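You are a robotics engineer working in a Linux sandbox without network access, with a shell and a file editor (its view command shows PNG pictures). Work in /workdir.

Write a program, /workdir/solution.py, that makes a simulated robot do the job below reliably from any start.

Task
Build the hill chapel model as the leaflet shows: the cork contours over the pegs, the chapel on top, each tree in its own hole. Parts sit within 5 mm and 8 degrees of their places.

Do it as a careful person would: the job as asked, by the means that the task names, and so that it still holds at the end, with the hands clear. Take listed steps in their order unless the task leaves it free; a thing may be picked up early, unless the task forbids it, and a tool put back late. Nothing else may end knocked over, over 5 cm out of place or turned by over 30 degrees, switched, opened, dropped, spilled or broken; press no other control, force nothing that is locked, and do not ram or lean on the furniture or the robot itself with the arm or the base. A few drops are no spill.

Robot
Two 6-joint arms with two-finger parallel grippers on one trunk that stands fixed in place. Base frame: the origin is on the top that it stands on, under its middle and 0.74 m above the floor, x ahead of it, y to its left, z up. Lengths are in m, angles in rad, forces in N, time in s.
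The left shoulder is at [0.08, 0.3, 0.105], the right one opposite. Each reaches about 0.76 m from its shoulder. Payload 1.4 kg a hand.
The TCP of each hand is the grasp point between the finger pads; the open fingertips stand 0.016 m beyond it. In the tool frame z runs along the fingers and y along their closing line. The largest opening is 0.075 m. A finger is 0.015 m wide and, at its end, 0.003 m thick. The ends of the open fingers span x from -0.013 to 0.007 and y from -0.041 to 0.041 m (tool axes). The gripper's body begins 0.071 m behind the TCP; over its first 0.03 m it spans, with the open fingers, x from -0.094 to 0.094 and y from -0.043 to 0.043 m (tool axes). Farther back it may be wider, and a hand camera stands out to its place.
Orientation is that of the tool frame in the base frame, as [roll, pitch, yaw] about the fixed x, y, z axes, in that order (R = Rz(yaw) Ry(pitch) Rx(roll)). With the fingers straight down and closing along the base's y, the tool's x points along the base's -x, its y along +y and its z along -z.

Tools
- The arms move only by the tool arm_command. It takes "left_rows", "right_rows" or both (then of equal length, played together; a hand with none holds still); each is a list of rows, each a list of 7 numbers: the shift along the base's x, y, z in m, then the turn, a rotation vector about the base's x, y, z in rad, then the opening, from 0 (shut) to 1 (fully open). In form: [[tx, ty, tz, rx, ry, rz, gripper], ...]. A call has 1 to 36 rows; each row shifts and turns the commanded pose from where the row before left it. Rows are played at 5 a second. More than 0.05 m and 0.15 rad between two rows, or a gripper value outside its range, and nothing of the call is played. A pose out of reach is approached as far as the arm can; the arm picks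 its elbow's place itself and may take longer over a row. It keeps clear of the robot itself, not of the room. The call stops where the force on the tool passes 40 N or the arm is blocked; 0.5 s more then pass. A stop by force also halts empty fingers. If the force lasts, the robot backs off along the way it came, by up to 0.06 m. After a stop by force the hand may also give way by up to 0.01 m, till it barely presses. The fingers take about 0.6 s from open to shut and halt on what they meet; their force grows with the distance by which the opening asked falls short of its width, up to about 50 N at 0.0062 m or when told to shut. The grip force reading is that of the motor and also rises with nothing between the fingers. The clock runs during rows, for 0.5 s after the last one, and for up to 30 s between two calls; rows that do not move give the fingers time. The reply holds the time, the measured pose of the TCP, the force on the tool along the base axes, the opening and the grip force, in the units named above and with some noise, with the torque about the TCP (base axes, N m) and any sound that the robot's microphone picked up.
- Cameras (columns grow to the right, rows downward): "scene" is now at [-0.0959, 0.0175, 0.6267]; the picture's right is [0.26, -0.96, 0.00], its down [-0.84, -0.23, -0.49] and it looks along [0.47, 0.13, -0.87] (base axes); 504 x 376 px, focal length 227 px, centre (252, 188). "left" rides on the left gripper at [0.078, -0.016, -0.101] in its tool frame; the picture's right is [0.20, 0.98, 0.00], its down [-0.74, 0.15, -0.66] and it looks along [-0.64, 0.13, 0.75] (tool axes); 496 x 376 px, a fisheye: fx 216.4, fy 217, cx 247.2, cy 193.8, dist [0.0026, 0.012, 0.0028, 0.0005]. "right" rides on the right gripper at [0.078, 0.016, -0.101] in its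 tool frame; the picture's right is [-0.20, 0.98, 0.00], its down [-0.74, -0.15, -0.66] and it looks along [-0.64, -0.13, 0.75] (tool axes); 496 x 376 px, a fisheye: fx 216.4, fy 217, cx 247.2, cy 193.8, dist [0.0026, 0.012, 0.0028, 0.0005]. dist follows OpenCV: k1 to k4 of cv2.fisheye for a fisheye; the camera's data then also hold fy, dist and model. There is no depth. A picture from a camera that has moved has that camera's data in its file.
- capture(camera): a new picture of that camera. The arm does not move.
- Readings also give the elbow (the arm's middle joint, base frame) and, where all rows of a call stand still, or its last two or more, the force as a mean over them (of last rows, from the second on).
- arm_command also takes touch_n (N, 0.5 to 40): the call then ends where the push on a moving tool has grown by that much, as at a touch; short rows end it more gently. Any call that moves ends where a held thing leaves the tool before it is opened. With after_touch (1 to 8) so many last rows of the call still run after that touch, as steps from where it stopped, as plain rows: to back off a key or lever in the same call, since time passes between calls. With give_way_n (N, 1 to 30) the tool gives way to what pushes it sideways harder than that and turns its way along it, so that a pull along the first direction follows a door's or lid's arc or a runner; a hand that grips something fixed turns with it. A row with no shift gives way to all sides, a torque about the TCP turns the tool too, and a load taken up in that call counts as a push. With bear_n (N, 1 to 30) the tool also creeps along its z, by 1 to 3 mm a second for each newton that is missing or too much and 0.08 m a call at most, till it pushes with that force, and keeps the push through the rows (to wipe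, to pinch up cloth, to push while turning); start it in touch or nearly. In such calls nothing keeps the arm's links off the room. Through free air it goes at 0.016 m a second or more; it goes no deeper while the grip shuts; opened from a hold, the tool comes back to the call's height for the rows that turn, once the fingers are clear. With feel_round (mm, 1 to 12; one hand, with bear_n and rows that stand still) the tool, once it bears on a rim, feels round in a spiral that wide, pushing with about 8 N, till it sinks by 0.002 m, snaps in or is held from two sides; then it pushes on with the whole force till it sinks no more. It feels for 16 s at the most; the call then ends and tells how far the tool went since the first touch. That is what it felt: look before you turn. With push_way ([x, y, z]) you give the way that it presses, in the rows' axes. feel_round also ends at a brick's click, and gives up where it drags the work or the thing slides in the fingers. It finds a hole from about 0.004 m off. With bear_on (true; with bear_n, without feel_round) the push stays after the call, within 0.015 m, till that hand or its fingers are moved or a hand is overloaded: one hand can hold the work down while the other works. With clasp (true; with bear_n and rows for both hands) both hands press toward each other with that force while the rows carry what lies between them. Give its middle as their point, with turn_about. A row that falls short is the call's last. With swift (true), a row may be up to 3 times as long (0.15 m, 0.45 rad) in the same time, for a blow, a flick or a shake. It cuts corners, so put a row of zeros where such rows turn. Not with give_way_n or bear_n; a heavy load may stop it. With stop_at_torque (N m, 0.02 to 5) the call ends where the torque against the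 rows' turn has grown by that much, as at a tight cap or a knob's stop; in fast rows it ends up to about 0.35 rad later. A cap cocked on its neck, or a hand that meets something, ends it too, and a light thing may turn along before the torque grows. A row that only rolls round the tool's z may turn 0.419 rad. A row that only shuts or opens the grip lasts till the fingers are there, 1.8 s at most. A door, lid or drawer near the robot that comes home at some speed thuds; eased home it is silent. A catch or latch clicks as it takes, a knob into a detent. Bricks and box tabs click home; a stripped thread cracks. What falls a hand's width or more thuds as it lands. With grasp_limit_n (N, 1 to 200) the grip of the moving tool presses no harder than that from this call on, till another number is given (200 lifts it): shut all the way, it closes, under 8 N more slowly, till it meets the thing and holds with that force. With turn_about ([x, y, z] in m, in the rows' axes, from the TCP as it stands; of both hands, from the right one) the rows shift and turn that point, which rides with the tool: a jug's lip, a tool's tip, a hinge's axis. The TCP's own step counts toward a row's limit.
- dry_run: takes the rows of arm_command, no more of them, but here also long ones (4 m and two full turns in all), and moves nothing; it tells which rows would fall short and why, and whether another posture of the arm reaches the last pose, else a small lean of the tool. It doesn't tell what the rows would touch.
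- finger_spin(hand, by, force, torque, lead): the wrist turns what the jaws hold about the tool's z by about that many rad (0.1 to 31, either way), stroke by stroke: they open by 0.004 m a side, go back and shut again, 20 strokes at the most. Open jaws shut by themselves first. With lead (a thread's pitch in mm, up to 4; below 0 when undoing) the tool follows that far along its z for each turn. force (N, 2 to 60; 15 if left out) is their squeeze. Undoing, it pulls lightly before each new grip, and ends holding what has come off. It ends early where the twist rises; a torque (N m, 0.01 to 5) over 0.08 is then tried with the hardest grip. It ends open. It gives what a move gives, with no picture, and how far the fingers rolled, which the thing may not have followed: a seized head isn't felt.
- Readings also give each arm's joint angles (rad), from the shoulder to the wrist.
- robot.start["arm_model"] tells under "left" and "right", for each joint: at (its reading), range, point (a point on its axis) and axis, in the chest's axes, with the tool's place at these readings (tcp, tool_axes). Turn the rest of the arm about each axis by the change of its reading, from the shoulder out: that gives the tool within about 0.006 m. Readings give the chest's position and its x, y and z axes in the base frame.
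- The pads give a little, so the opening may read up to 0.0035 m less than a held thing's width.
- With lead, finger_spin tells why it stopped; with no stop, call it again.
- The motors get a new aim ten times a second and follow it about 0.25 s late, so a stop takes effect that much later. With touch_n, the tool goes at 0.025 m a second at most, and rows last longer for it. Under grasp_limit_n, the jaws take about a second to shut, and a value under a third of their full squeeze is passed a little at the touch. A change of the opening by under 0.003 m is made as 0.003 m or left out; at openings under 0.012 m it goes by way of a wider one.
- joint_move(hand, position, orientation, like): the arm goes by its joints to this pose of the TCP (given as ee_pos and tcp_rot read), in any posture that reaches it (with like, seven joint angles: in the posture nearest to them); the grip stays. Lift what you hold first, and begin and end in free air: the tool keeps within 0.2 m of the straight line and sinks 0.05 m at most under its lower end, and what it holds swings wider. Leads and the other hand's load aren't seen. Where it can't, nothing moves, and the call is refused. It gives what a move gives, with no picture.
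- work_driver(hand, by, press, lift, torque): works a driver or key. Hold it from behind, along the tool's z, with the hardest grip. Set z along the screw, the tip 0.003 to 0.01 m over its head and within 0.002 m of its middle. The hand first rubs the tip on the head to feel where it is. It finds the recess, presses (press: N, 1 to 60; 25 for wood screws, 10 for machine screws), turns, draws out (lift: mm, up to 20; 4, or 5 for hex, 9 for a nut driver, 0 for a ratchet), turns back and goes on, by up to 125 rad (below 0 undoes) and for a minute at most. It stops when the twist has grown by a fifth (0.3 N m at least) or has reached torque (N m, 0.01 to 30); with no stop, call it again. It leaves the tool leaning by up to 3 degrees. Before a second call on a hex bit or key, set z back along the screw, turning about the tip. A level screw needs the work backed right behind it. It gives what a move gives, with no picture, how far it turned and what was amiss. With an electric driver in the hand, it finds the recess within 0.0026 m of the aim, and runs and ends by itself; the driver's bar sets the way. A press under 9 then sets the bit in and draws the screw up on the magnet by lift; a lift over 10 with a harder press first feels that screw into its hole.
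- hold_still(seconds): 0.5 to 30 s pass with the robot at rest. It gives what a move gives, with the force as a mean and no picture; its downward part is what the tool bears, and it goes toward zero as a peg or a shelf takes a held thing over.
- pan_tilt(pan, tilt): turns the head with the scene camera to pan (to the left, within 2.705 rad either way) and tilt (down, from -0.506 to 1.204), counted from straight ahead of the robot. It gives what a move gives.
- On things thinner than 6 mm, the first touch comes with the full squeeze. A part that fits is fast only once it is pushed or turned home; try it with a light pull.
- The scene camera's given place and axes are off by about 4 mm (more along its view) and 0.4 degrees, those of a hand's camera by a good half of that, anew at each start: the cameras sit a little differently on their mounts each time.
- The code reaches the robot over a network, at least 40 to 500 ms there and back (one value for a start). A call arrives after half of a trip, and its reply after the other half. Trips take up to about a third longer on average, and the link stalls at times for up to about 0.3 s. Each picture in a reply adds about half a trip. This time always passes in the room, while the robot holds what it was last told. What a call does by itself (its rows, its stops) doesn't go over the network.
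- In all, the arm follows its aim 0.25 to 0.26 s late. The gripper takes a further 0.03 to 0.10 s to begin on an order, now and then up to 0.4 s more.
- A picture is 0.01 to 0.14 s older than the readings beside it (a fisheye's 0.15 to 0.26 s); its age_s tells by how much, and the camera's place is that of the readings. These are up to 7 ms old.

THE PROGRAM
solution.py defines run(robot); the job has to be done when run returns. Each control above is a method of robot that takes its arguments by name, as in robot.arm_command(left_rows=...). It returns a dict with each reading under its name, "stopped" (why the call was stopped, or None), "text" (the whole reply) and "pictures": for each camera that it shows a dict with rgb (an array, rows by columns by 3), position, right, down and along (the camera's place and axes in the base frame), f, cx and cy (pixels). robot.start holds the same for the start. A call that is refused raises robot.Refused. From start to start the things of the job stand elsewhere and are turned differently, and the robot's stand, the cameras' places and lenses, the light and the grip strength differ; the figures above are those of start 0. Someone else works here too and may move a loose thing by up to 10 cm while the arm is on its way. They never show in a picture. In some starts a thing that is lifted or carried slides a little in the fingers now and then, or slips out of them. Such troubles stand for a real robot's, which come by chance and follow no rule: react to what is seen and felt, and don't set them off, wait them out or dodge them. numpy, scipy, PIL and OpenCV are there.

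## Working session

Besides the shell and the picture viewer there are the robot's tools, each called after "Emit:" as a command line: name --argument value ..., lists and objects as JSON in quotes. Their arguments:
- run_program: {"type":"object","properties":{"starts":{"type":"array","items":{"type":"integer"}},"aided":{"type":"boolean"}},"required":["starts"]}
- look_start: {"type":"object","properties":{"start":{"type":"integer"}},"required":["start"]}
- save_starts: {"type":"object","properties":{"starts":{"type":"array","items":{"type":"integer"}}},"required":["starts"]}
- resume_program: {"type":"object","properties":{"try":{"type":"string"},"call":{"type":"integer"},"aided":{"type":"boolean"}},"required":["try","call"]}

Start 0 reads:
time: 0.0
left_ee_pos: [0.3954, 0.2955, 0.1213]
left_tcp_rot: [-3.135, -0.014, -3.141]
left_contact_force: [-1.1, -0.3, 0.1]
left_wrist_torque: [0.01, -0.02, -0.01]
left_opening: 0.075
left_grasp_force: 0.0
left_joint angles: [0.009, 0.435, 0.0, 1.311, 1.41, 1.564, 0.01]
left_elbow: [0.191, 0.299, 0.345]
right_ee_pos: [0.397, -0.2953, 0.1246]
right_tcp_rot: [3.133, -0.014, 3.14]
right_contact_force: [0.7, 0.4, -0.1]
right_wrist_torque: [0.05, 0.02, -0.01]
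right_opening: 0.075
right_grasp_force: 0.1
right_joint angles: [0.009, 0.442, 0.0, 1.288, 1.426, 1.562, 0.01]
right_elbow: [0.1931, -0.2989, 0.3439]
chest position: [0.0, 0.0, 0.1049]
chest axes: [[1.0, 0.0, 0.0], [0.0, 1.0, 0.0], [0.0, 0.0, 1.0]]
head pan, tilt: [0.265, 1.059]
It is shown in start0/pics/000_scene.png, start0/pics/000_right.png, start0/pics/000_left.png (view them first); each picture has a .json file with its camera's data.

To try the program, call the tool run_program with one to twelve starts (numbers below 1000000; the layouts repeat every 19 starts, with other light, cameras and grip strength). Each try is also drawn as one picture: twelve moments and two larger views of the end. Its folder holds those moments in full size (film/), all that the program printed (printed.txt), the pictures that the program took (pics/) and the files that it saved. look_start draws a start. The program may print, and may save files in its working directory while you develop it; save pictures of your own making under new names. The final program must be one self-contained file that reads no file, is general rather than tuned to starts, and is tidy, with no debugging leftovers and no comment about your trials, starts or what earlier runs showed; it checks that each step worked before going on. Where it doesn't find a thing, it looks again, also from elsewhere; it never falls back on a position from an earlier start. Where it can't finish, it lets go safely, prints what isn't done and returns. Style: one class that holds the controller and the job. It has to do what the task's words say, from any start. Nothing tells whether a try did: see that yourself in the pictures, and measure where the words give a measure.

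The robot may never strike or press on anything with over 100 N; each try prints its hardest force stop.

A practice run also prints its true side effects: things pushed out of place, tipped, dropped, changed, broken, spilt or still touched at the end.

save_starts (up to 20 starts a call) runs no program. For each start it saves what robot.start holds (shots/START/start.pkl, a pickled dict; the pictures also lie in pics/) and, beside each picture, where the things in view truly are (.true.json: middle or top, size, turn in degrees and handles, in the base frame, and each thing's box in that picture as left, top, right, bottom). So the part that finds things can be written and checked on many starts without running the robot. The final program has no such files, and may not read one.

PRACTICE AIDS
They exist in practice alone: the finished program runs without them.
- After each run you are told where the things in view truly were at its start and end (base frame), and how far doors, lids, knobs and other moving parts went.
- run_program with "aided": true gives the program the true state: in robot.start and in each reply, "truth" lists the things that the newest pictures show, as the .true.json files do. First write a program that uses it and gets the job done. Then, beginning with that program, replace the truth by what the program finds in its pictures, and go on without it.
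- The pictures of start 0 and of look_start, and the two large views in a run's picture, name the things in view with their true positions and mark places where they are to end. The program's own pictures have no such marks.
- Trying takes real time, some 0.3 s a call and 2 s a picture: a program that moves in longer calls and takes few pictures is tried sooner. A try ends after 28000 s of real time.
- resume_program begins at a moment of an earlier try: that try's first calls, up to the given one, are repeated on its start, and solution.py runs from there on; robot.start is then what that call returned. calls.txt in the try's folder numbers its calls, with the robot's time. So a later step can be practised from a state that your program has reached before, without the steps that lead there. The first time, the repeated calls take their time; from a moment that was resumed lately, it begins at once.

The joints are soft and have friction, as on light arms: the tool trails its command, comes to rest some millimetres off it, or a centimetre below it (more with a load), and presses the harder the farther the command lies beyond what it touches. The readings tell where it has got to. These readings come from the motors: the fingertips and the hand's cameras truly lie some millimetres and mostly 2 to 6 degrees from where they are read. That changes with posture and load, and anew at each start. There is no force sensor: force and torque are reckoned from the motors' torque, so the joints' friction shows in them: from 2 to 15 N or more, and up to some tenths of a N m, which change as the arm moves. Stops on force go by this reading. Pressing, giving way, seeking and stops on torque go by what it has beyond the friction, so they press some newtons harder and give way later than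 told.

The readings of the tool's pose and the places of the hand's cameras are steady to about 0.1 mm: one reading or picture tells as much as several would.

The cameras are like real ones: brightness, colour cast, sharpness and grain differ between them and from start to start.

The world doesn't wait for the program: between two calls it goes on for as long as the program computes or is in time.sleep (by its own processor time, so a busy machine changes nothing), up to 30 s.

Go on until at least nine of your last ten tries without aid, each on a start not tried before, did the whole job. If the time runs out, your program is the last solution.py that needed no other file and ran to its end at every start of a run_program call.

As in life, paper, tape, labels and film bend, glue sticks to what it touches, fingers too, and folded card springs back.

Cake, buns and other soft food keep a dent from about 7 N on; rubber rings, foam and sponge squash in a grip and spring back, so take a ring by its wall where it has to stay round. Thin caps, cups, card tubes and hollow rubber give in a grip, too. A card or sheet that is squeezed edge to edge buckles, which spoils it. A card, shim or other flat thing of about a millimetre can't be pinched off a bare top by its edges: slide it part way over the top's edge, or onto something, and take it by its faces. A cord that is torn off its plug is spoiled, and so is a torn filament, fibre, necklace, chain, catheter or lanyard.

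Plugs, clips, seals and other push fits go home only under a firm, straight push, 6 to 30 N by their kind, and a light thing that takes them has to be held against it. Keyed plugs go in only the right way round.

```bash
cd /workdir; ls -laR . | head -50; cat start0/pics/*.json; nproc; free -g; python3 -c "import cv2, scipy, numpy; print(cv2.__version__, scipy.__version__, numpy.__version__)"; python3 --version
```

```text
.:
total 16
drwxr-xr-x  4 agent agent 4096 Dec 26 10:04 .
drwxr-xr-x 22 root  root  4096 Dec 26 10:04 ..
drwxr-xr-x  2 agent agent 4096 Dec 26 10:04 pics
drwxr-xr-x  3 agent agent 4096 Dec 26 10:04 start0

./pics:
total 8
drwxr-xr-x 2 agent agent 4096 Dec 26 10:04 .
drwxr-xr-x 4 agent agent 4096 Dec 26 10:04 ..

./start0:
total 12
drwxr-xr-x 3 agent agent 4096 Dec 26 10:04 .
drwxr-xr-x 4 agent agent 4096 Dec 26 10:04 ..
drwxr-xr-x 2 agent agent 4096 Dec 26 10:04 pics

./start0/pics:
total 784
drwxr-xr-x 2 agent agent   4096 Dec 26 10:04 .
drwxr-xr-x 3 agent agent   4096 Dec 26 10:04 ..
-rw-r--r-- 1 agent agent    272 Jan  1  1970 000_left.json
-rw-r--r-- 1 agent agent 297829 Jan  1  1970 000_left.png
-rw-r--r-- 1 agent agent    270 Jan  1  1970 000_right.json
-rw-r--r-- 1 agent agent 207410 Jan  1  1970 000_right.png
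-rw-r--r-- 1 agent agent    199 Jan  1  1970 000_scene.json
-rw-r--r-- 1 agent agent 273322 Jan  1  1970 000_scene.png
{"position": [0.3189, 0.2795, 0.2225], "right": [-0.2042, 0.979, -0.0026], "down": [0.7468, 0.1575, 0.6461], "along": [0.6329, 0.1299, -0.7633], "f": 216.4, "cx": 247.2, "cy": 193.8, "fy": 217.0, "dist": [0.0026, 0.012, 0.0028, 0.0005], "model": "fisheye", "age_s": 0.231}{"position": [0.32, -0.2793, 0.2272], "right": [0.2053, 0.9787, 0.0068], "down": [0.7473, -0.1613, 0.6446], "along": [0.632, -0.1273, -0.7644], "f": 216.4, "cx": 247.2, "cy": 193.8, "fy": 217.0, "dist": [0.0026, 0.012, 0.0028, 0.0005], "model": "fisheye", "age_s": 0.19}{"position": [-0.0959, 0.0175, 0.6267], "right": [0.2629, -0.9648, 0.0], "down": [-0.8412, -0.2292, -0.4898], "along": [0.4725, 0.1287, -0.8719], "f": 227.0, "cx": 252.0, "cy": 188.0, "age_s": 0.022}2
               total        used        free      shared  buff/cache   available
Mem:               3           0           3           0           0           3
Swap:              0           0           0
4.12.0 1.16.1 2.3.5
Python 3.13.15
```

View /workdir/start0/pics/000_scene.png

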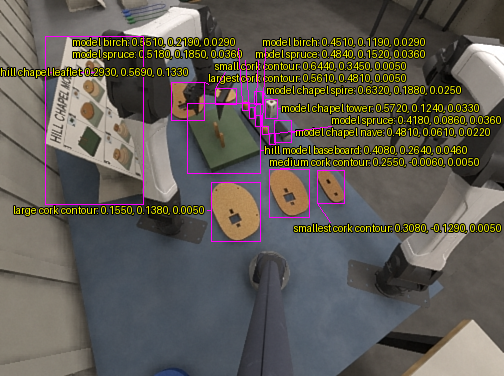

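View /workdir/start0/pics/000_right.png

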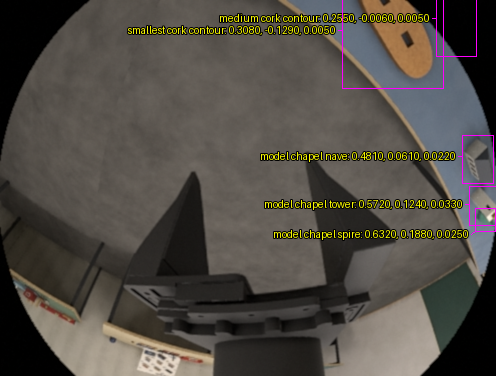

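View /workdir/start0/pics/000_left.png

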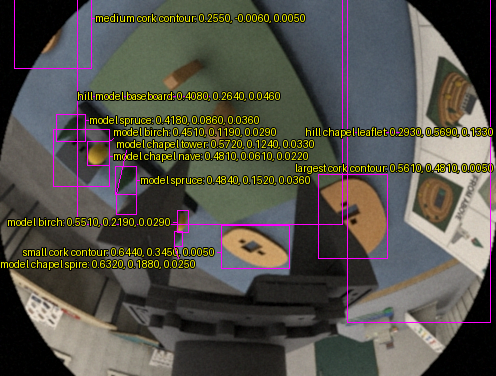

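Emit:
save_starts --starts '[0,1,2,3,4,5,6,7,8,9,10,11,12,13,14,15,16,17,18]'

```text
shots/0: start.pkl, pics/000_scene.true.json, pics/000_right.true.json, pics/000_left.true.json
shots/1: start.pkl, pics/000_scene.true.json, pics/000_right.true.json, pics/000_left.true.json
shots/2: start.pkl, pics/000_scene.true.json, pics/000_right.true.json, pics/000_left.true.json
shots/3: start.pkl, pics/000_scene.true.json, pics/000_right.true.json, pics/000_left.true.json
shots/4: start.pkl, pics/000_scene.true.json, pics/000_right.true.json, pics/000_left.true.json
shots/5: start.pkl, pics/000_scene.true.json, pics/000_right.true.json, pics/000_left.true.json
shots/6: start.pkl, pics/000_scene.true.json, pics/000_right.true.json, pics/000_left.true.json
shots/7: start.pkl, pics/000_scene.true.json, pics/000_right.true.json, pics/000_left.true.json
shots/8: start.pkl, pics/000_scene.true.json, pics/000_right.true.json, pics/000_left.true.json
shots/9: start.pkl, pics/000_scene.true.json, pics/000_right.true.json, pics/000_left.true.json
shots/10: start.pkl, pics/000_scene.true.json, pics/000_right.true.json, pics/000_left.true.json
shots/11: start.pkl, pics/000_scene.true.json, pics/000_right.true.json, pics/000_left.true.json
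shots/12: start.pkl, pics/000_scene.true.json, pics/000_right.true.json, pics/000_left.true.json
shots/13: start.pkl, pics/000_scene.true.json, pics/000_right.true.json, pics/000_left.true.json
shots/14: start.pkl, pics/000_scene.true.json, pics/000_right.true.json, pics/000_left.true.json
shots/15: start.pkl, pics/000_scene.true.json, pics/000_right.true.json, pics/000_left.true.json
shots/16: start.pkl, pics/000_scene.true.json, pics/000_right.true.json, pics/000_left.true.json
shots/17: start.pkl, pics/000_scene.true.json, pics/000_right.true.json, pics/000_left.true.json
shots/18: start.pkl, pics/000_scene.true.json, pics/000_right.true.json, pics/000_left.true.json
```

```bash
cd /workdir; ls shots/0 shots/0/pics; python3 -c "
import json
d=json.load(open('shots/0/pics/000_scene.true.json'))
print(type(d))
for t in (d if isinstance(d,list) else d.items()): print(t)
"
python3 -c "
import pickle,numpy as np
d=pickle.load(open('shots/0/start.pkl','rb'))
for k,v in d.items():
    if k=='pictures':
        for c,p in v.items(): print(c,{a:(b.shape if a=='rgb' else b) for a,b in p.items()})
    else: print(k,repr(v))
"
```

```text
shots/0:
pics
start.pkl

shots/0/pics:
000_left.json
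000_left.png
000_left.true.json
000_right.json
000_right.png
000_right.true.json
000_scene.json
000_scene.png
000_scene.true.json
<class 'dict'>
('time_s', 0.0)
('things', [{'name': 'hill model baseboard', 'centre': [0.408, 0.264, 0.046], 'size': [0.25, 0.176, 0.092], 'yaw': 41.0, 'tilt': 0, 'foot_top_z': [0.0, 0.092], 'box': [187, 103, 260, 173]}, {'name': 'largest cork contour', 'centre': [0.561, 0.481, 0.005], 'size': [0.221, 0.148, 0.01], 'yaw': 46.0, 'tilt': 0, 'foot_top_z': [0.0, 0.01], 'box': [171, 82, 204, 120]}, {'name': 'large cork contour', 'centre': [0.155, 0.138, 0.005], 'size': [0.193, 0.124, 0.01], 'yaw': 42.0, 'tilt': 0, 'foot_top_z': [0.0, 0.01], 'box': [211, 182, 260, 241]}, {'name': 'medium cork contour', 'centre': [0.255, -0.006, 0.005], 'size': [0.165, 0.1, 0.01], 'yaw': 34.0, 'tilt': 0, 'foot_top_z': [0.0, 0.01], 'box': [269, 169, 309, 217]}, {'name': 'small cork contour', 'centre': [0.644, 0.345, 0.005], 'size': [0.14, 0.078, 0.01], 'yaw': 53.0, 'tilt': 0, 'foot_top_z': [0.0, 0.01], 'box': [215, 88, 236, 104]}, {'name': 'smallest cork contour', 'centre': [0.308, -0.129, 0.005], 'size': [0.12, 0.054, 0.01], 'yaw': 34.0, 'tilt': 0, 'foot_top_z': [0.0, 0.01], 'box': [317, 170, 344, 203]}, {'name': 'model chapel nave', 'centre': [0.481, 0.061, 0.022], 'size': [0.065, 0.034, 0.044], 'yaw': 44.0, 'tilt': 0, 'foot_top_z': [0.0, 0.044], 'box': [274, 120, 291, 142]}, {'name': 'model chapel tower', 'centre': [0.572, 0.124, 0.033], 'size': [0.028, 0.028, 0.066], 'yaw': 53.0, 'tilt': 0, 'foot_top_z': [0.0, 0.066], 'box': [265, 99, 277, 118]}, {'name': 'model chapel spire', 'centre': [0.632, 0.188, 0.025], 'size': [0.028, 0.028, 0.05], 'yaw': 21.0, 'tilt': 0, 'foot_top_z': [0.0, 0.05], 'box': [254, 91, 262, 104]}, {'name': 'model spruce', 'centre': [0.418, 0.086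, 0.036], 'size': [0.02, 0.02, 0.064], 'yaw': 45.0, 'tilt': 0, 'foot_top_z': [0.004, 0.068], 'box': [269, 133, 275, 144]}, {'name': 'model spruce', 'centre': [0.484, 0.152, 0.036], 'size': [0.02, 0.02, 0.064], 'yaw': 45.0, 'tilt': 0, 'foot_top_z': [0.004, 0.068], 'box': [255, 115, 261, 126]}, {'name': 'model spruce', 'centre': [0.518, 0.185, 0.036], 'size': [0.02, 0.02, 0.064], 'yaw': 45.0, 'tilt': 0, 'foot_top_z': [0.004, 0.068], 'box': [249, 107, 254, 118]}, {'name': 'model birch', 'centre': [0.451, 0.119, 0.029], 'size': [0.022, 0.022, 0.05], 'yaw': 45.0, 'tilt': 0, 'foot_top_z': [0.004, 0.054], 'box': [262, 126, 268, 134]}, {'name': 'model birch', 'centre': [0.551, 0.219, 0.029], 'size': [0.022, 0.022, 0.05], 'yaw': 45.0, 'tilt': 0, 'foot_top_z': [0.004, 0.054], 'box': [242, 102, 248, 110]}, {'name': 'hill chapel leaflet', 'centre': [0.293, 0.569, 0.133], 'size': [0.42, 0.193, 0.265], 'yaw': 31.0, 'tilt': 0, 'foot_top_z': [0.0, 0.265], 'box': [45, 36, 143, 204]}])
stopped None
text 'time: 0.0\nleft_ee_pos: [0.3954, 0.2955, 0.1213]\nleft_tcp_rot: [-3.135, -0.014, -3.141]\nleft_contact_force: [-1.1, -0.3, 0.1]\nleft_wrist_torque: [0.01, -0.02, -0.01]\nleft_opening: 0.075\nleft_grasp_force: 0.0\nleft_joint angles: [0.009, 0.435, 0.0, 1.311, 1.41, 1.564, 0.01]\nleft_elbow: [0.191, 0.299, 0.345]\nright_ee_pos: [0.397, -0.2953, 0.1246]\nright_tcp_rot: [3.133, -0.014, 3.14]\nright_contact_force: [0.7, 0.4, -0.1]\nright_wrist_torque: [0.05, 0.02, -0.01]\nright_opening: 0.075\nright_grasp_force: 0.1\nright_joint angles: [0.009, 0.442, 0.0, 1.288, 1.426, 1.562, 0.01]\nright_elbow: [0.1931, -0.2989, 0.3439]\nchest position: [0.0, 0.0, 0.1049]\nchest axes: [[1.0, 0.0, 0.0], [0.0, 1.0, 0.0], [0.0, 0.0, 1.0]]\nhead pan, tilt: [0.265, 1.059]'
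time 0.0
left_ee_pos [0.3954, 0.2955, 0.1213]
left_tcp_rot [-3.135, -0.014, -3.141]
left_contact_force [-1.1, -0.3, 0.1]
left_wrist_torque [0.01, -0.02, -0.01]
left_opening 0.075
left_grasp_force 0.0
left_joint angles [0.009, 0.435, 0.0, 1.311, 1.41, 1.564, 0.01]
left_elbow [0.191, 0.299, 0.345]
right_ee_pos [0.397, -0.2953, 0.1246]
right_tcp_rot [3.133, -0.014, 3.14]
right_contact_force [0.7, 0.4, -0.1]
right_wrist_torque [0.05, 0.02, -0.01]
right_opening 0.075
right_grasp_force 0.1
right_joint angles [0.009, 0.442, 0.0, 1.288, 1.426, 1.562, 0.01]
right_elbow [0.1931, -0.2989, 0.3439]
chest position [0.0, 0.0, 0.1049]
chest axes [[1.0, 0.0, 0.0], [0.0, 1.0, 0.0], [0.0, 0.0, 1.0]]
head pan, tilt [0.265, 1.059]
scene {'position': array([-0.0959,  0.0175,  0.6267]), 'right': array([ 0.2629, -0.9648,  0.    ]), 'down': array([-0.8412, -0.2292, -0.4898]), 'along': array([ 0.4725,  0.1287, -0.8719]), 'f': 227.0, 'cx': 252.0, 'cy': 188.0, 'age_s': 0.022, 'rgb': (376, 504, 3)}
right {'position': array([ 0.32  , -0.2793,  0.2272]), 'right': array([0.2053, 0.9787, 0.0068]), 'down': array([ 0.7473, -0.1613,  0.6446]), 'along': array([ 0.632 , -0.1273, -0.7644]), 'f': 216.4, 'cx': 247.2, 'cy': 193.8, 'fy': 217.0, 'dist': array([0.0026, 0.012 , 0.0028, 0.0005]), 'model': 'fisheye', 'age_s': 0.19, 'rgb': (376, 496, 3)}
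left {'position': array([0.3189, 0.2795, 0.2225]), 'right': array([-0.2042,  0.979 , -0.0026]), 'down': array([0.7468, 0.1575, 0.6461]), 'along': array([ 0.6329,  0.1299, -0.7633]), 'f': 216.4, 'cx': 247.2, 'cy': 193.8, 'fy': 217.0, 'dist': array([0.0026, 0.012 , 0.0028, 0.0005]), 'model': 'fisheye', 'age_s': 0.231, 'rgb': (376, 496, 3)}
arm_model {'left': {'at': [0.00925, 0.43406, 0.0, 1.31109, 1.41005, 1.56434, 0.00995], 'range': [[-2.58309, 3.01942], [-1.53589, 2.05949], [0.0, 0.0], [0.03491, 3.05433], [-1.53589, 1.53589], [0.03491, 3.10669], [-2.05949, 2.05949]], 'point': [[0.06, 0.3, -0.0409], [0.08, 0.2998, 0.0], [0.08, 0.2998, 0.0], [0.191, 0.2988, 0.2396], [0.4427, 0.2964, 0.2561], [0.4812, 0.2961, 0.1816], [0.4412, 0.2963, 0.1468]], 'axis': [[0.0, 0.0, -1.0], [0.0092, 1.0, 0.0], [0.0, 0.0, 0.0], [0.0092, 1.0, 0.0], [0.0092, 1.0, 0.0], [0.9999, -0.0092, -0.0136], [0.0137, 0.0062, 0.9999]], 'slides': [False, False, False, False, False, False, False], 'tcp': [0.3954, 0.2954, 0.0165], 'tool_axes': [[-0.9999, -0.0006, 0.0137], [-0.0007, 1.0, -0.0062], [-0.0137, -0.0062, -0.9999]]}, 'right': {'at': [0.00838, 0.44227, 0.0, 1.28735, 1.42646, 1.5612, 0.01082], 'range': [[-2.58309, 3.01942], [-1.53589, 2.05949], [0.0, 0.0], [0.03491, 3.05433], [-1.53589, 1.53589], [0.03491, 3.10669], [-2.05949, 2.05949]], 'point': [[0.06, -0.3, -0.0409], [0.08, -0.2998, 0.0], [0.08, -0.2998, 0.0], [0.193, -0.2989, 0.2386], [0.4444, -0.2968, 0.2591], [0.4828, -0.2965, 0.1845], [0.4428, -0.2965, 0.1498]], 'axis': [[0.0, 0.0, 1.0], [-0.0084, 1.0, 0.0], [0.0, 0.0, 0.0], [-0.0084, 1.0, 0.0], [-0.0084, 1.0, 0.0], [-0.9999, -0.0084, 0.0146], [-0.0147, 0.0094, -0.9998]], 'slides': [False, False, False, False, False, False, False], 'tcp': [0.3969, -0.2951, 0.0195], 'tool_axes': [[-0.9999, 0.0025,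 0.0147], [0.0026, 1.0, 0.0094], [-0.0147, 0.0094, -0.9998]]}}
```

```bash
cd /workdir; python3 -c "
import json
d=json.load(open('shots/0/pics/000_scene.true.json'))
print(d.keys())
for s in range(19):
    T={}
    for c in ['scene','left','right']:
        d=json.load(open(f'shots/{s}/pics/000_{c}.true.json'))
        for t in d['things']: T[(t['name'],tuple(t['centre']))]=t
    print(s, '; '.join(f\"{t['name'].replace('model ','').replace(' cork contour','').replace('chapel ','').replace('hill ','')} {t['centre'][0]*1000:.0f},{t['centre'][1]*1000:.0f}@{t['yaw']:.0f}\" for t in T.values()))
    if s<4: print('   sizes',[t['size'] for t in T.values()])
"
mkdir -p v; python3 -c "
import cv2,numpy as np
ims=[cv2.imread(f'shots/{s}/pics/000_scene.png') for s in range(12)]
cv2.imwrite('v/a.png',np.vstack([np.hstack(ims[i*3:i*3+3]) for i in range(4)]))
"
```

```text
dict_keys(['time_s', 'things'])
0 baseboard 408,264@41; largest 561,481@46; large 155,138@42; medium 255,-6@34; small 644,345@53; smallest 308,-129@34; nave 481,61@44; tower 572,124@53; spire 632,188@21; spruce 418,86@45; spruce 484,152@45; spruce 518,185@45; birch 451,119@45; birch 551,219@45; leaflet 293,569@31
   sizes [[0.25, 0.176, 0.092], [0.221, 0.148, 0.01], [0.193, 0.124, 0.01], [0.165, 0.1, 0.01], [0.14, 0.078, 0.01], [0.12, 0.054, 0.01], [0.065, 0.034, 0.044], [0.028, 0.028, 0.066], [0.028, 0.028, 0.05], [0.02, 0.02, 0.064], [0.02, 0.02, 0.064], [0.02, 0.02, 0.064], [0.022, 0.022, 0.05], [0.022, 0.022, 0.05], [0.42, 0.193, 0.265]]
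1 baseboard 474,-81@3; largest 762,-79@-5; large 216,-30@-13; medium 193,-202@1; small 743,-236@3; smallest 233,-311@2; nave 352,-302@7; tower 433,-306@-5; spire 611,-229@1; spruce 356,-235@0; spruce 450,-235@0; spruce 497,-235@0; birch 403,-235@0; birch 544,-235@0; leaflet 557,231@-20; masking tape -110,310@0
   sizes [[0.25, 0.176, 0.092], [0.221, 0.148, 0.01], [0.193, 0.124, 0.01], [0.165, 0.1, 0.01], [0.14, 0.078, 0.01], [0.12, 0.054, 0.01], [0.065, 0.034, 0.044], [0.028, 0.028, 0.066], [0.028, 0.028, 0.05], [0.02, 0.02, 0.064], [0.02, 0.02, 0.064], [0.02, 0.02, 0.064], [0.022, 0.022, 0.05], [0.022, 0.022, 0.05], [0.42, 0.193, 0.265], [0.112, 0.112, 0.025]]
2 baseboard 376,259@55; largest 578,471@54; large 119,108@44; medium 252,35@35; small 686,317@76; smallest 391,-31@57; nave 505,45@43; tower 552,128@37; spire 630,186@67; spruce 418,86@45; spruce 484,152@45; spruce 518,185@45; birch 451,119@45; birch 551,219@45; leaflet 274,599@22
   sizes [[0.25, 0.176, 0.092], [0.221, 0.148, 0.01], [0.193, 0.124, 0.01], [0.165, 0.1, 0.01], [0.14, 0.078, 0.01], [0.12, 0.054, 0.01], [0.065, 0.034, 0.044], [0.028, 0.028, 0.066], [0.028, 0.028, 0.05], [0.02, 0.02, 0.064], [0.02, 0.02, 0.064], [0.02, 0.02, 0.064], [0.022, 0.022, 0.05], [0.022, 0.022, 0.05], [0.42, 0.193, 0.265]]
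3 baseboard 413,263@51; largest 613,492@40; large 147,134@77; medium 234,-48@48; small 666,265@35; smallest 330,-121@45; nave 449,21@36; tower 503,65@37; spire 587,143@55; spruce 418,86@45; spruce 484,152@45; spruce 518,185@45; birch 451,119@45; birch 551,219@45; leaflet 384,622@34
   sizes [[0.25, 0.176, 0.092], [0.221, 0.148, 0.01], [0.193, 0.124, 0.01], [0.165, 0.1, 0.01], [0.14, 0.078, 0.01], [0.12, 0.054, 0.01], [0.065, 0.034, 0.044], [0.028, 0.028, 0.066], [0.028, 0.028, 0.05], [0.02, 0.02, 0.064], [0.02, 0.02, 0.064], [0.02, 0.02, 0.064], [0.022, 0.022, 0.05], [0.022, 0.022, 0.05], [0.42, 0.193, 0.265]]
4 baseboard 395,273@57; largest 576,527@31; large 182,118@40; medium 257,-20@39; small 720,343@52; smallest 339,-113@43; nave 469,41@20; tower 554,135@42; spire 650,173@45; spruce 418,86@45; spruce 484,152@45; spruce 518,185@45; birch 451,119@45; leaflet 351,636@39
5 baseboard 405,243@43; largest 581,496@38; large 133,119@43; medium 250,5@51; small 714,374@71; smallest 336,-96@58; nave 441,-15@54; tower 646,201@38; spire 542,145@81; spruce 418,86@45; spruce 484,152@45; spruce 518,185@45; birch 451,119@45; birch 551,219@45; leaflet 353,589@43
6 baseboard 373,251@48; largest 606,522@69; large 134,128@34; medium 252,-9@49; small 704,318@57; smallest 320,-131@43; nave 509,50@28; tower 545,118@26; spire 615,229@39; spruce 418,86@45; spruce 484,152@45; spruce 518,185@45; birch 451,119@45; birch 551,219@45; leaflet 234,587@31
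7 baseboard 405,256@43; largest 601,522@34; large 182,104@50; medium 262,-22@41; small 674,309@73; smallest 377,-70@39; nave 472,30@27; tower 562,135@61; spire 619,150@26; spruce 418,86@45; spruce 484,152@45; spruce 518,185@45; birch 451,119@45; birch 551,219@45; leaflet 344,650@26
8 baseboard 395,254@38; largest 576,465@45; large 159,128@52; medium 253,6@48; small 681,306@52; smallest 334,-82@39; nave 431,-15@82; tower 466,56@71; spire 582,120@69; spruce 418,86@45; spruce 484,152@45; spruce 518,185@45; birch 451,119@45; birch 551,219@45; leaflet 395,643@31
9 baseboard 403,280@46; largest 587,528@36; large 151,145@29; medium 272,25@40; small 703,294@48; smallest 325,-104@64; nave 501,51@15; tower 572,265@59; spire 587,146@46; spruce 418,86@45; spruce 484,152@45; spruce 518,185@45; birch 451,119@45; leaflet 306,605@44
10 baseboard 367,253@51; largest 556,443@45; large 156,95@34; medium 283,8@44; small 688,299@64; smallest 346,-77@46; nave 438,-12@43; tower 508,75@39; spire 564,101@37; spruce 418,86@45; spruce 484,152@45; spruce 518,185@45; birch 451,119@45; birch 551,219@45; leaflet 368,624@38
11 baseboard 371,241@41; largest 562,518@39; large 145,83@41; medium 228,-48@51; small 667,346@66; smallest 387,-59@47; nave 475,46@68; tower 594,256@42; spire 585,186@69; spruce 418,86@45; spruce 484,152@45; spruce 518,185@45; birch 451,119@45; birch 551,219@45; leaflet 367,638@42
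12 baseboard 398,274@60; largest 573,525@44; large 144,110@27; medium 270,3@42; small 655,353@13; smallest 310,-102@47; nave 505,38@49; tower 542,104@38; spire 613,191@55; spruce 418,86@45; spruce 484,152@45; spruce 518,185@45; birch 451,119@45; birch 551,219@45; leaflet 299,622@23
13 baseboard 371,242@50; largest 536,472@46; large 166,84@41; medium 248,-41@44; small 721,315@36; smallest 370,-77@50; nave 478,33@24; tower 548,125@29; spire 603,170@34; spruce 418,86@45; spruce 484,152@45; spruce 518,185@45; birch 451,119@45; birch 551,219@45; leaflet 309,630@22
14 baseboard 461,-104@0; largest 773,-87@1; large 187,6@37; medium 194,-188@0; small 720,-303@8; smallest 183,-296@12; nave 368,-303@-7; tower 585,-303@4; spire 624,-178@8; spruce 356,-235@0; spruce 450,-235@0; spruce 497,-235@0; birch 403,-235@0; birch 544,-235@0; leaflet 724,195@-11
15 baseboard 376,252@46; largest 589,509@39; large 132,111@64; medium 267,-6@46; small 688,300@75; smallest 371,-45@50; nave 476,37@26; tower 586,114@42; spire 615,154@49; spruce 418,86@45; spruce 484,152@45; spruce 518,185@45; birch 451,119@45; birch 551,219@45; leaflet 378,625@36
16 baseboard 393,239@43; largest 562,440@40; large 117,133@38; medium 244,30@58; small 657,254@51; smallest 312,-117@41; nave 459,9@68; tower 523,101@25; spire 601,151@66; spruce 418,86@45; spruce 484,152@45; spruce 518,185@45; birch 451,119@45; birch 551,219@45; leaflet 390,637@29
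17 baseboard 396,266@59; largest 564,509@31; large 129,116@14; medium 286,-4@47; small 662,263@61; smallest 369,-78@44; nave 437,20@44; tower 561,112@17; spire 615,149@59; spruce 418,86@45; spruce 484,152@45; spruce 518,185@45; birch 451,119@45; birch 551,219@45; leaflet 283,638@32
18 baseboard 403,266@54; largest 542,547@39; large 128,141@26; medium 266,-5@44; small 667,367@73; smallest 302,-107@44; nave 470,28@30; tower 583,245@38; spire 607,150@30; spruce 418,86@45; spruce 484,152@45; spruce 518,185@45; birch 451,119@45; birch 551,219@45; leaflet 345,643@45
```

View /workdir/v/a.png

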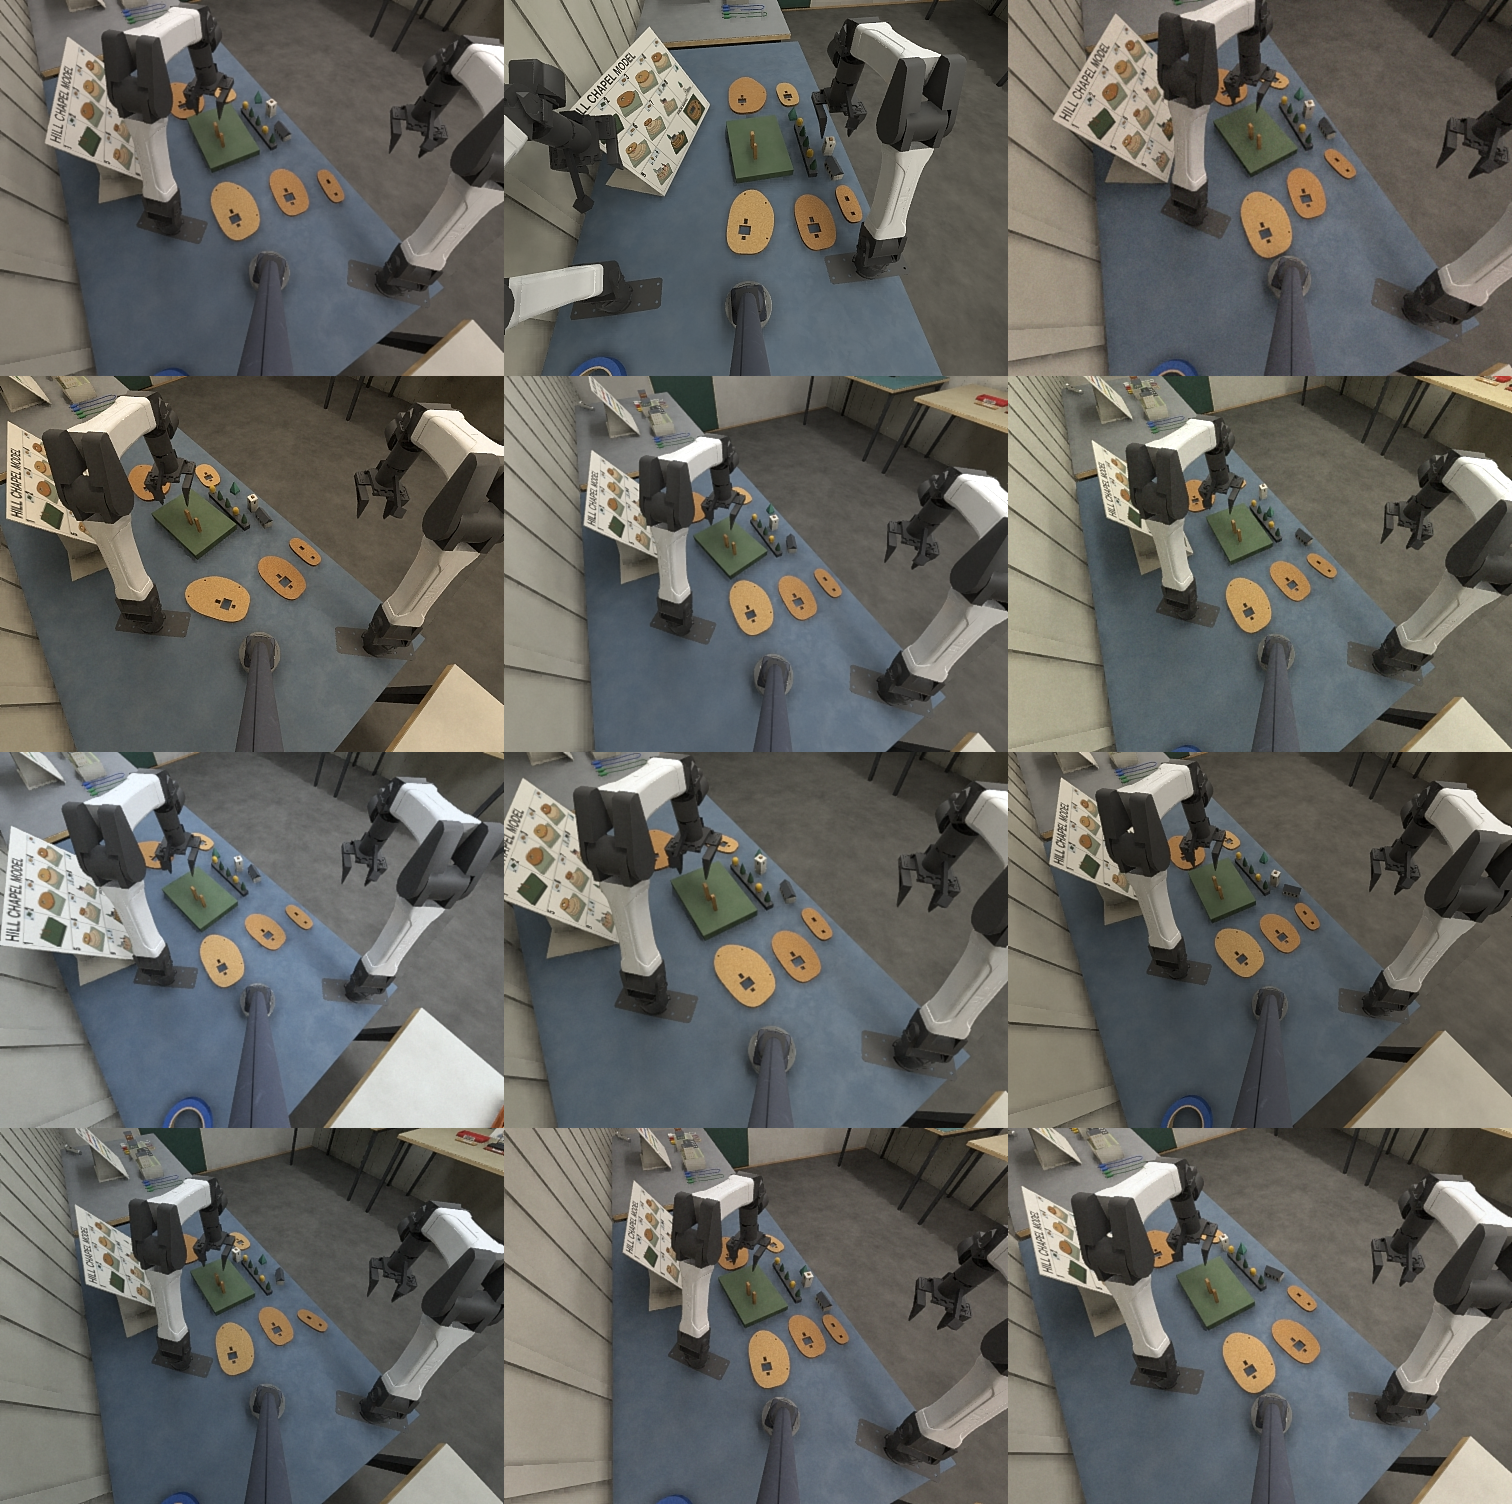

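Emit:
look_start --start 1

```text
time: 0.0
left_ee_pos: [0.3054, 0.2964, 0.1783]
left_tcp_rot: [-3.133, 0.499, -3.14]
left_contact_force: [-0.3, -0.4, 0.5]
left_wrist_torque: [-0.02, -0.05, 0.0]
left_opening: 0.0749
left_grasp_force: 0.0
left_joint angles: [0.01, -0.374, 0.0, 1.946, 1.068, 1.567, 0.01]
left_elbow: [-0.016, 0.301, 0.3511]
right_ee_pos: [0.3968, -0.2954, 0.1244]
right_tcp_rot: [3.135, -0.018, 3.141]
right_contact_force: [-0.7, 0.8, 0.1]
right_wrist_torque: [-0.01, -0.02, 0.0]
right_opening: 0.0749
right_grasp_force: 0.1
right_joint angles: [0.009, 0.445, 0.0, 1.285, 1.429, 1.564, 0.009]
right_elbow: [0.194, -0.299, 0.343]
chest position: [0.0001, -0.0001, 0.1051]
chest axes: [[1.0, 0.0, 0.0], [0.0, 1.0, 0.0], [0.0, 0.0, 1.0]]
head pan, tilt: [-0.131, 0.99]
pictures: runs/002_start1/pics/000_scene.png, runs/002_start1/pics/000_right.png, runs/002_start1/pics/000_left.png
```

```bash
cd /workdir; python3 -c "
import cv2,numpy as np,pickle
for s in range(19):
    d=pickle.load(open(f'shots/{s}/start.pkl','rb'))
    p=d['pictures']
    print(s,p['scene']['f'],p['scene']['cx'],p['scene']['cy'],p['left']['f'],p['left']['cx'],p['left']['cy'],p['left']['dist'],p['right']['f'],d['left_ee_pos'],d['right_ee_pos'],d['head pan, tilt'], p['scene']['position'])
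im=cv2.imread('shots/1/pics/000_scene.png')
cv2.imwrite('v/a.png',cv2.resize(im[20:270,60:380],None,fx=4,fy=4,interpolation=cv2.INTER_CUBIC))
"
```

```text
0 227.0 252.0 188.0 216.4 247.2 193.8 [0.0026 0.012  0.0028 0.0005] 216.4 [0.3954, 0.2955, 0.1213] [0.397, -0.2953, 0.1246] [0.265, 1.059] [-0.0959  0.0175  0.6267]
1 250.6 252.0 188.0 216.4 247.2 193.8 [0.0026 0.012  0.0028 0.0005] 216.4 [0.3054, 0.2964, 0.1783] [0.3968, -0.2954, 0.1244] [-0.131, 0.99] [-0.0896 -0.0092  0.6314]
2 237.1 252.0 188.0 216.4 247.2 193.8 [0.0026 0.012  0.0028 0.0005] 216.4 [0.3971, 0.2951, 0.1215] [0.3973, -0.2955, 0.1245] [0.407, 1.075] [-0.1     0.0259  0.6256]
3 226.0 252.0 188.0 216.4 247.2 193.8 [0.0026 0.012  0.0028 0.0005] 216.4 [0.3956, 0.2958, 0.1263] [0.3955, -0.2957, 0.1285] [0.093, 1.051] [-0.0933  0.0062  0.6272]
4 205.8 252.0 188.0 216.4 247.2 193.8 [0.0026 0.012  0.0028 0.0005] 216.4 [0.3966, 0.2958, 0.1206] [0.3969, -0.296, 0.1242] [0.29, 0.939] [-0.0891  0.0212  0.6351]
5 203.6 252.0 188.0 216.4 247.2 193.8 [0.0026 0.012  0.0028 0.0005] 216.4 [0.3964, 0.2963, 0.1328] [0.399, -0.2954, 0.1271] [0.255, 1.011] [-0.0925  0.0176  0.63  ]
6 196.5 252.0 188.0 216.4 247.2 193.8 [0.0026 0.012  0.0028 0.0005] 216.4 [0.3955, 0.2956, 0.1228] [0.3959, -0.2954, 0.1262] [0.086, 1.107] [-0.0971  0.0054  0.6236]
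7 259.4 252.0 188.0 216.4 247.2 193.8 [0.0026 0.012  0.0028 0.0005] 216.4 [0.3962, 0.2956, 0.1211] [0.3965, -0.2952, 0.1246] [0.202, 1.019] [-0.0923  0.0139  0.6294]
8 203.9 252.0 188.0 216.4 247.2 193.8 [0.0026 0.012  0.0028 0.0005] 216.4 [0.3966, 0.2958, 0.1211] [0.397, -0.296, 0.1242] [0.178, 1.1] [-0.0973  0.0112  0.6241]
9 192.8 252.0 188.0 216.4 247.2 193.8 [0.0026 0.012  0.0028 0.0005] 216.4 [0.3963, 0.2958, 0.1214] [0.3984, -0.2947, 0.1248] [0.253, 1.011] [-0.0926  0.0174  0.63  ]
10 206.8 252.0 188.0 216.4 247.2 193.8 [0.0026 0.012  0.0028 0.0005] 216.4 [0.3967, 0.2955, 0.1211] [0.3957, -0.2958, 0.1248] [0.419, 0.981] [-0.0947  0.0291  0.6321]
11 226.0 252.0 188.0 216.4 247.2 193.8 [0.0026 0.012  0.0028 0.0005] 216.4 [0.3977, 0.2976, 0.1277] [0.3969, -0.2952, 0.1242] [0.148, 1.009] [-0.091   0.0103  0.6302]
12 249.4 252.0 188.0 216.4 247.2 193.8 [0.0026 0.012  0.0028 0.0005] 216.4 [0.3962, 0.2953, 0.1216] [0.3976, -0.2956, 0.1245] [0.347, 1.021] [-0.0951  0.0234  0.6293]
13 231.6 252.0 188.0 216.4 247.2 193.8 [0.0026 0.012  0.0028 0.0005] 216.4 [0.3962, 0.2952, 0.1213] [0.3963, -0.2955, 0.1245] [0.075, 1.011] [-0.0906  0.0053  0.63  ]
14 206.7 252.0 188.0 216.4 247.2 193.8 [0.0026 0.012  0.0028 0.0005] 216.4 [0.3871, 0.2208, 0.1275] [0.3972, -0.2954, 0.1241] [-0.387, 1.075] [-0.0994 -0.0247  0.6256]
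15 199.8 252.0 188.0 216.4 247.2 193.8 [0.0026 0.012  0.0028 0.0005] 216.4 [0.3964, 0.2957, 0.1207] [0.3966, -0.2955, 0.1242] [0.206, 1.105] [-0.098   0.013   0.6237]
16 194.1 252.0 188.0 216.4 247.2 193.8 [0.0026 0.012  0.0028 0.0005] 216.4 [0.3964, 0.2959, 0.121] [0.3968, -0.2958, 0.1244] [0.168, 1.086] [-0.0962  0.0108  0.6249]
17 223.9 252.0 188.0 216.4 247.2 193.8 [0.0026 0.012  0.0028 0.0005] 216.4 [0.3968, 0.2956, 0.1216] [0.397, -0.2956, 0.1243] [0.37, 1.058] [-0.098   0.024   0.6267]
18 234.7 252.0 188.0 216.4 247.2 193.8 [0.0026 0.012  0.0028 0.0005] 216.4 [0.3971, 0.2958, 0.1205] [0.3966, -0.2959, 0.1243] [0.239, 1.038] [-0.0941  0.016   0.6281]
```

View /workdir/v/a.png

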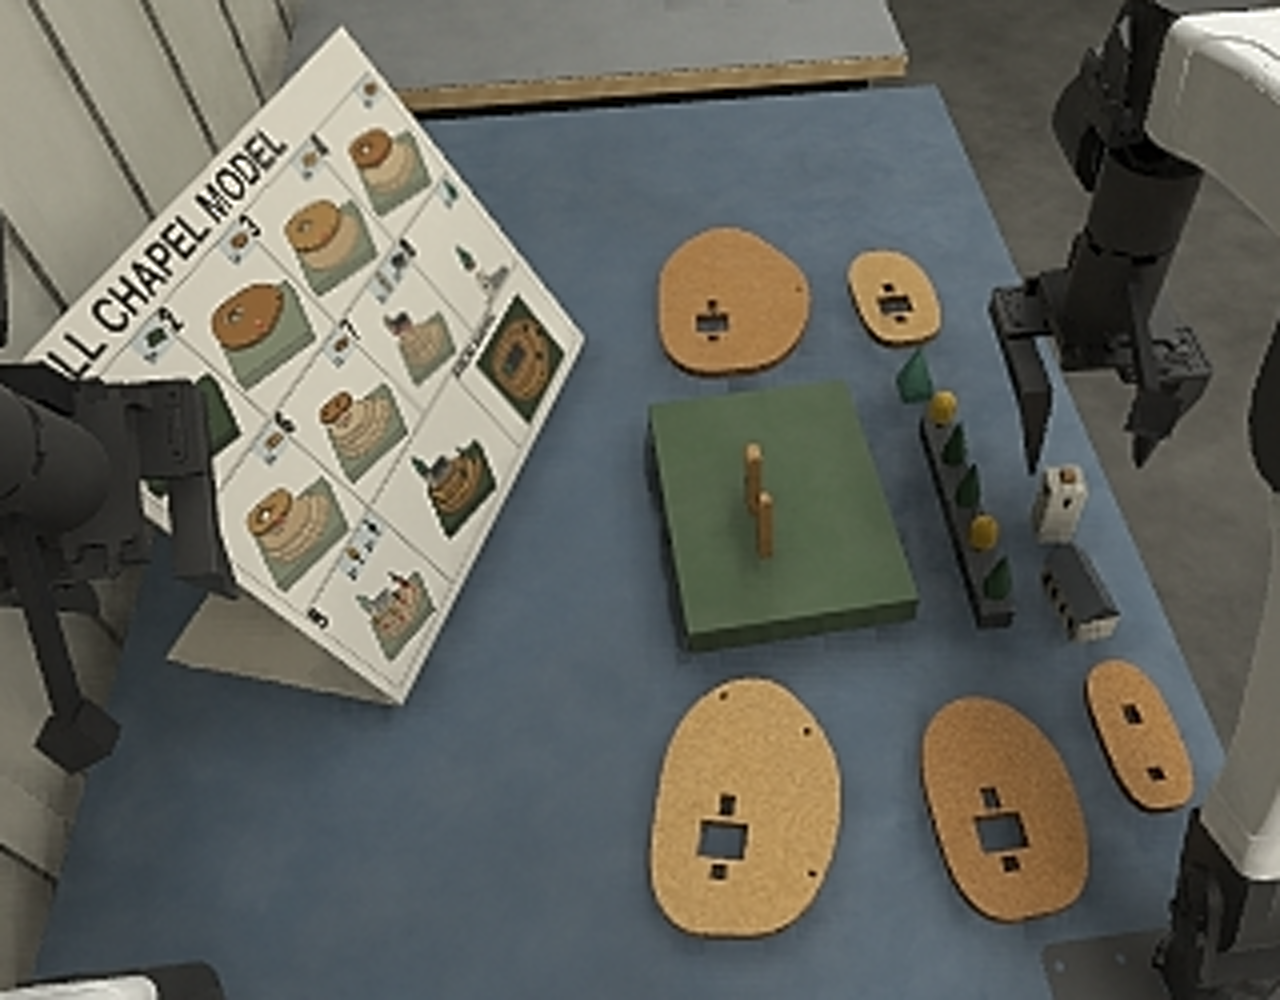

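View /workdir/runs/002_start1/pics/000_scene.png

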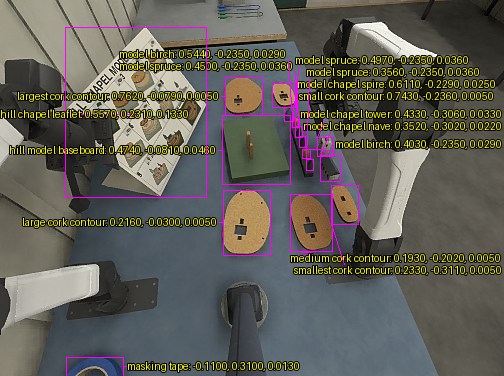

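```bash
cd /workdir; ls -R runs pics| head -30; python3 -c "
import cv2,numpy as np
ims=[cv2.imread(f'shots/{s}/pics/000_{c}.png') for s,c in [(1,'left'),(1,'right'),(14,'right'),(3,'left'),(9,'left'),(14,'left')]]
cv2.imwrite('v/a.png',np.vstack([np.hstack(ims[i*3:i*3+3]) for i in range(2)]))
"
```

```text
pics:

runs:
002_start1

runs/002_start1:
pics

runs/002_start1/pics:
000_left.json
000_left.png
000_right.json
000_right.png
000_scene.json
000_scene.png
```

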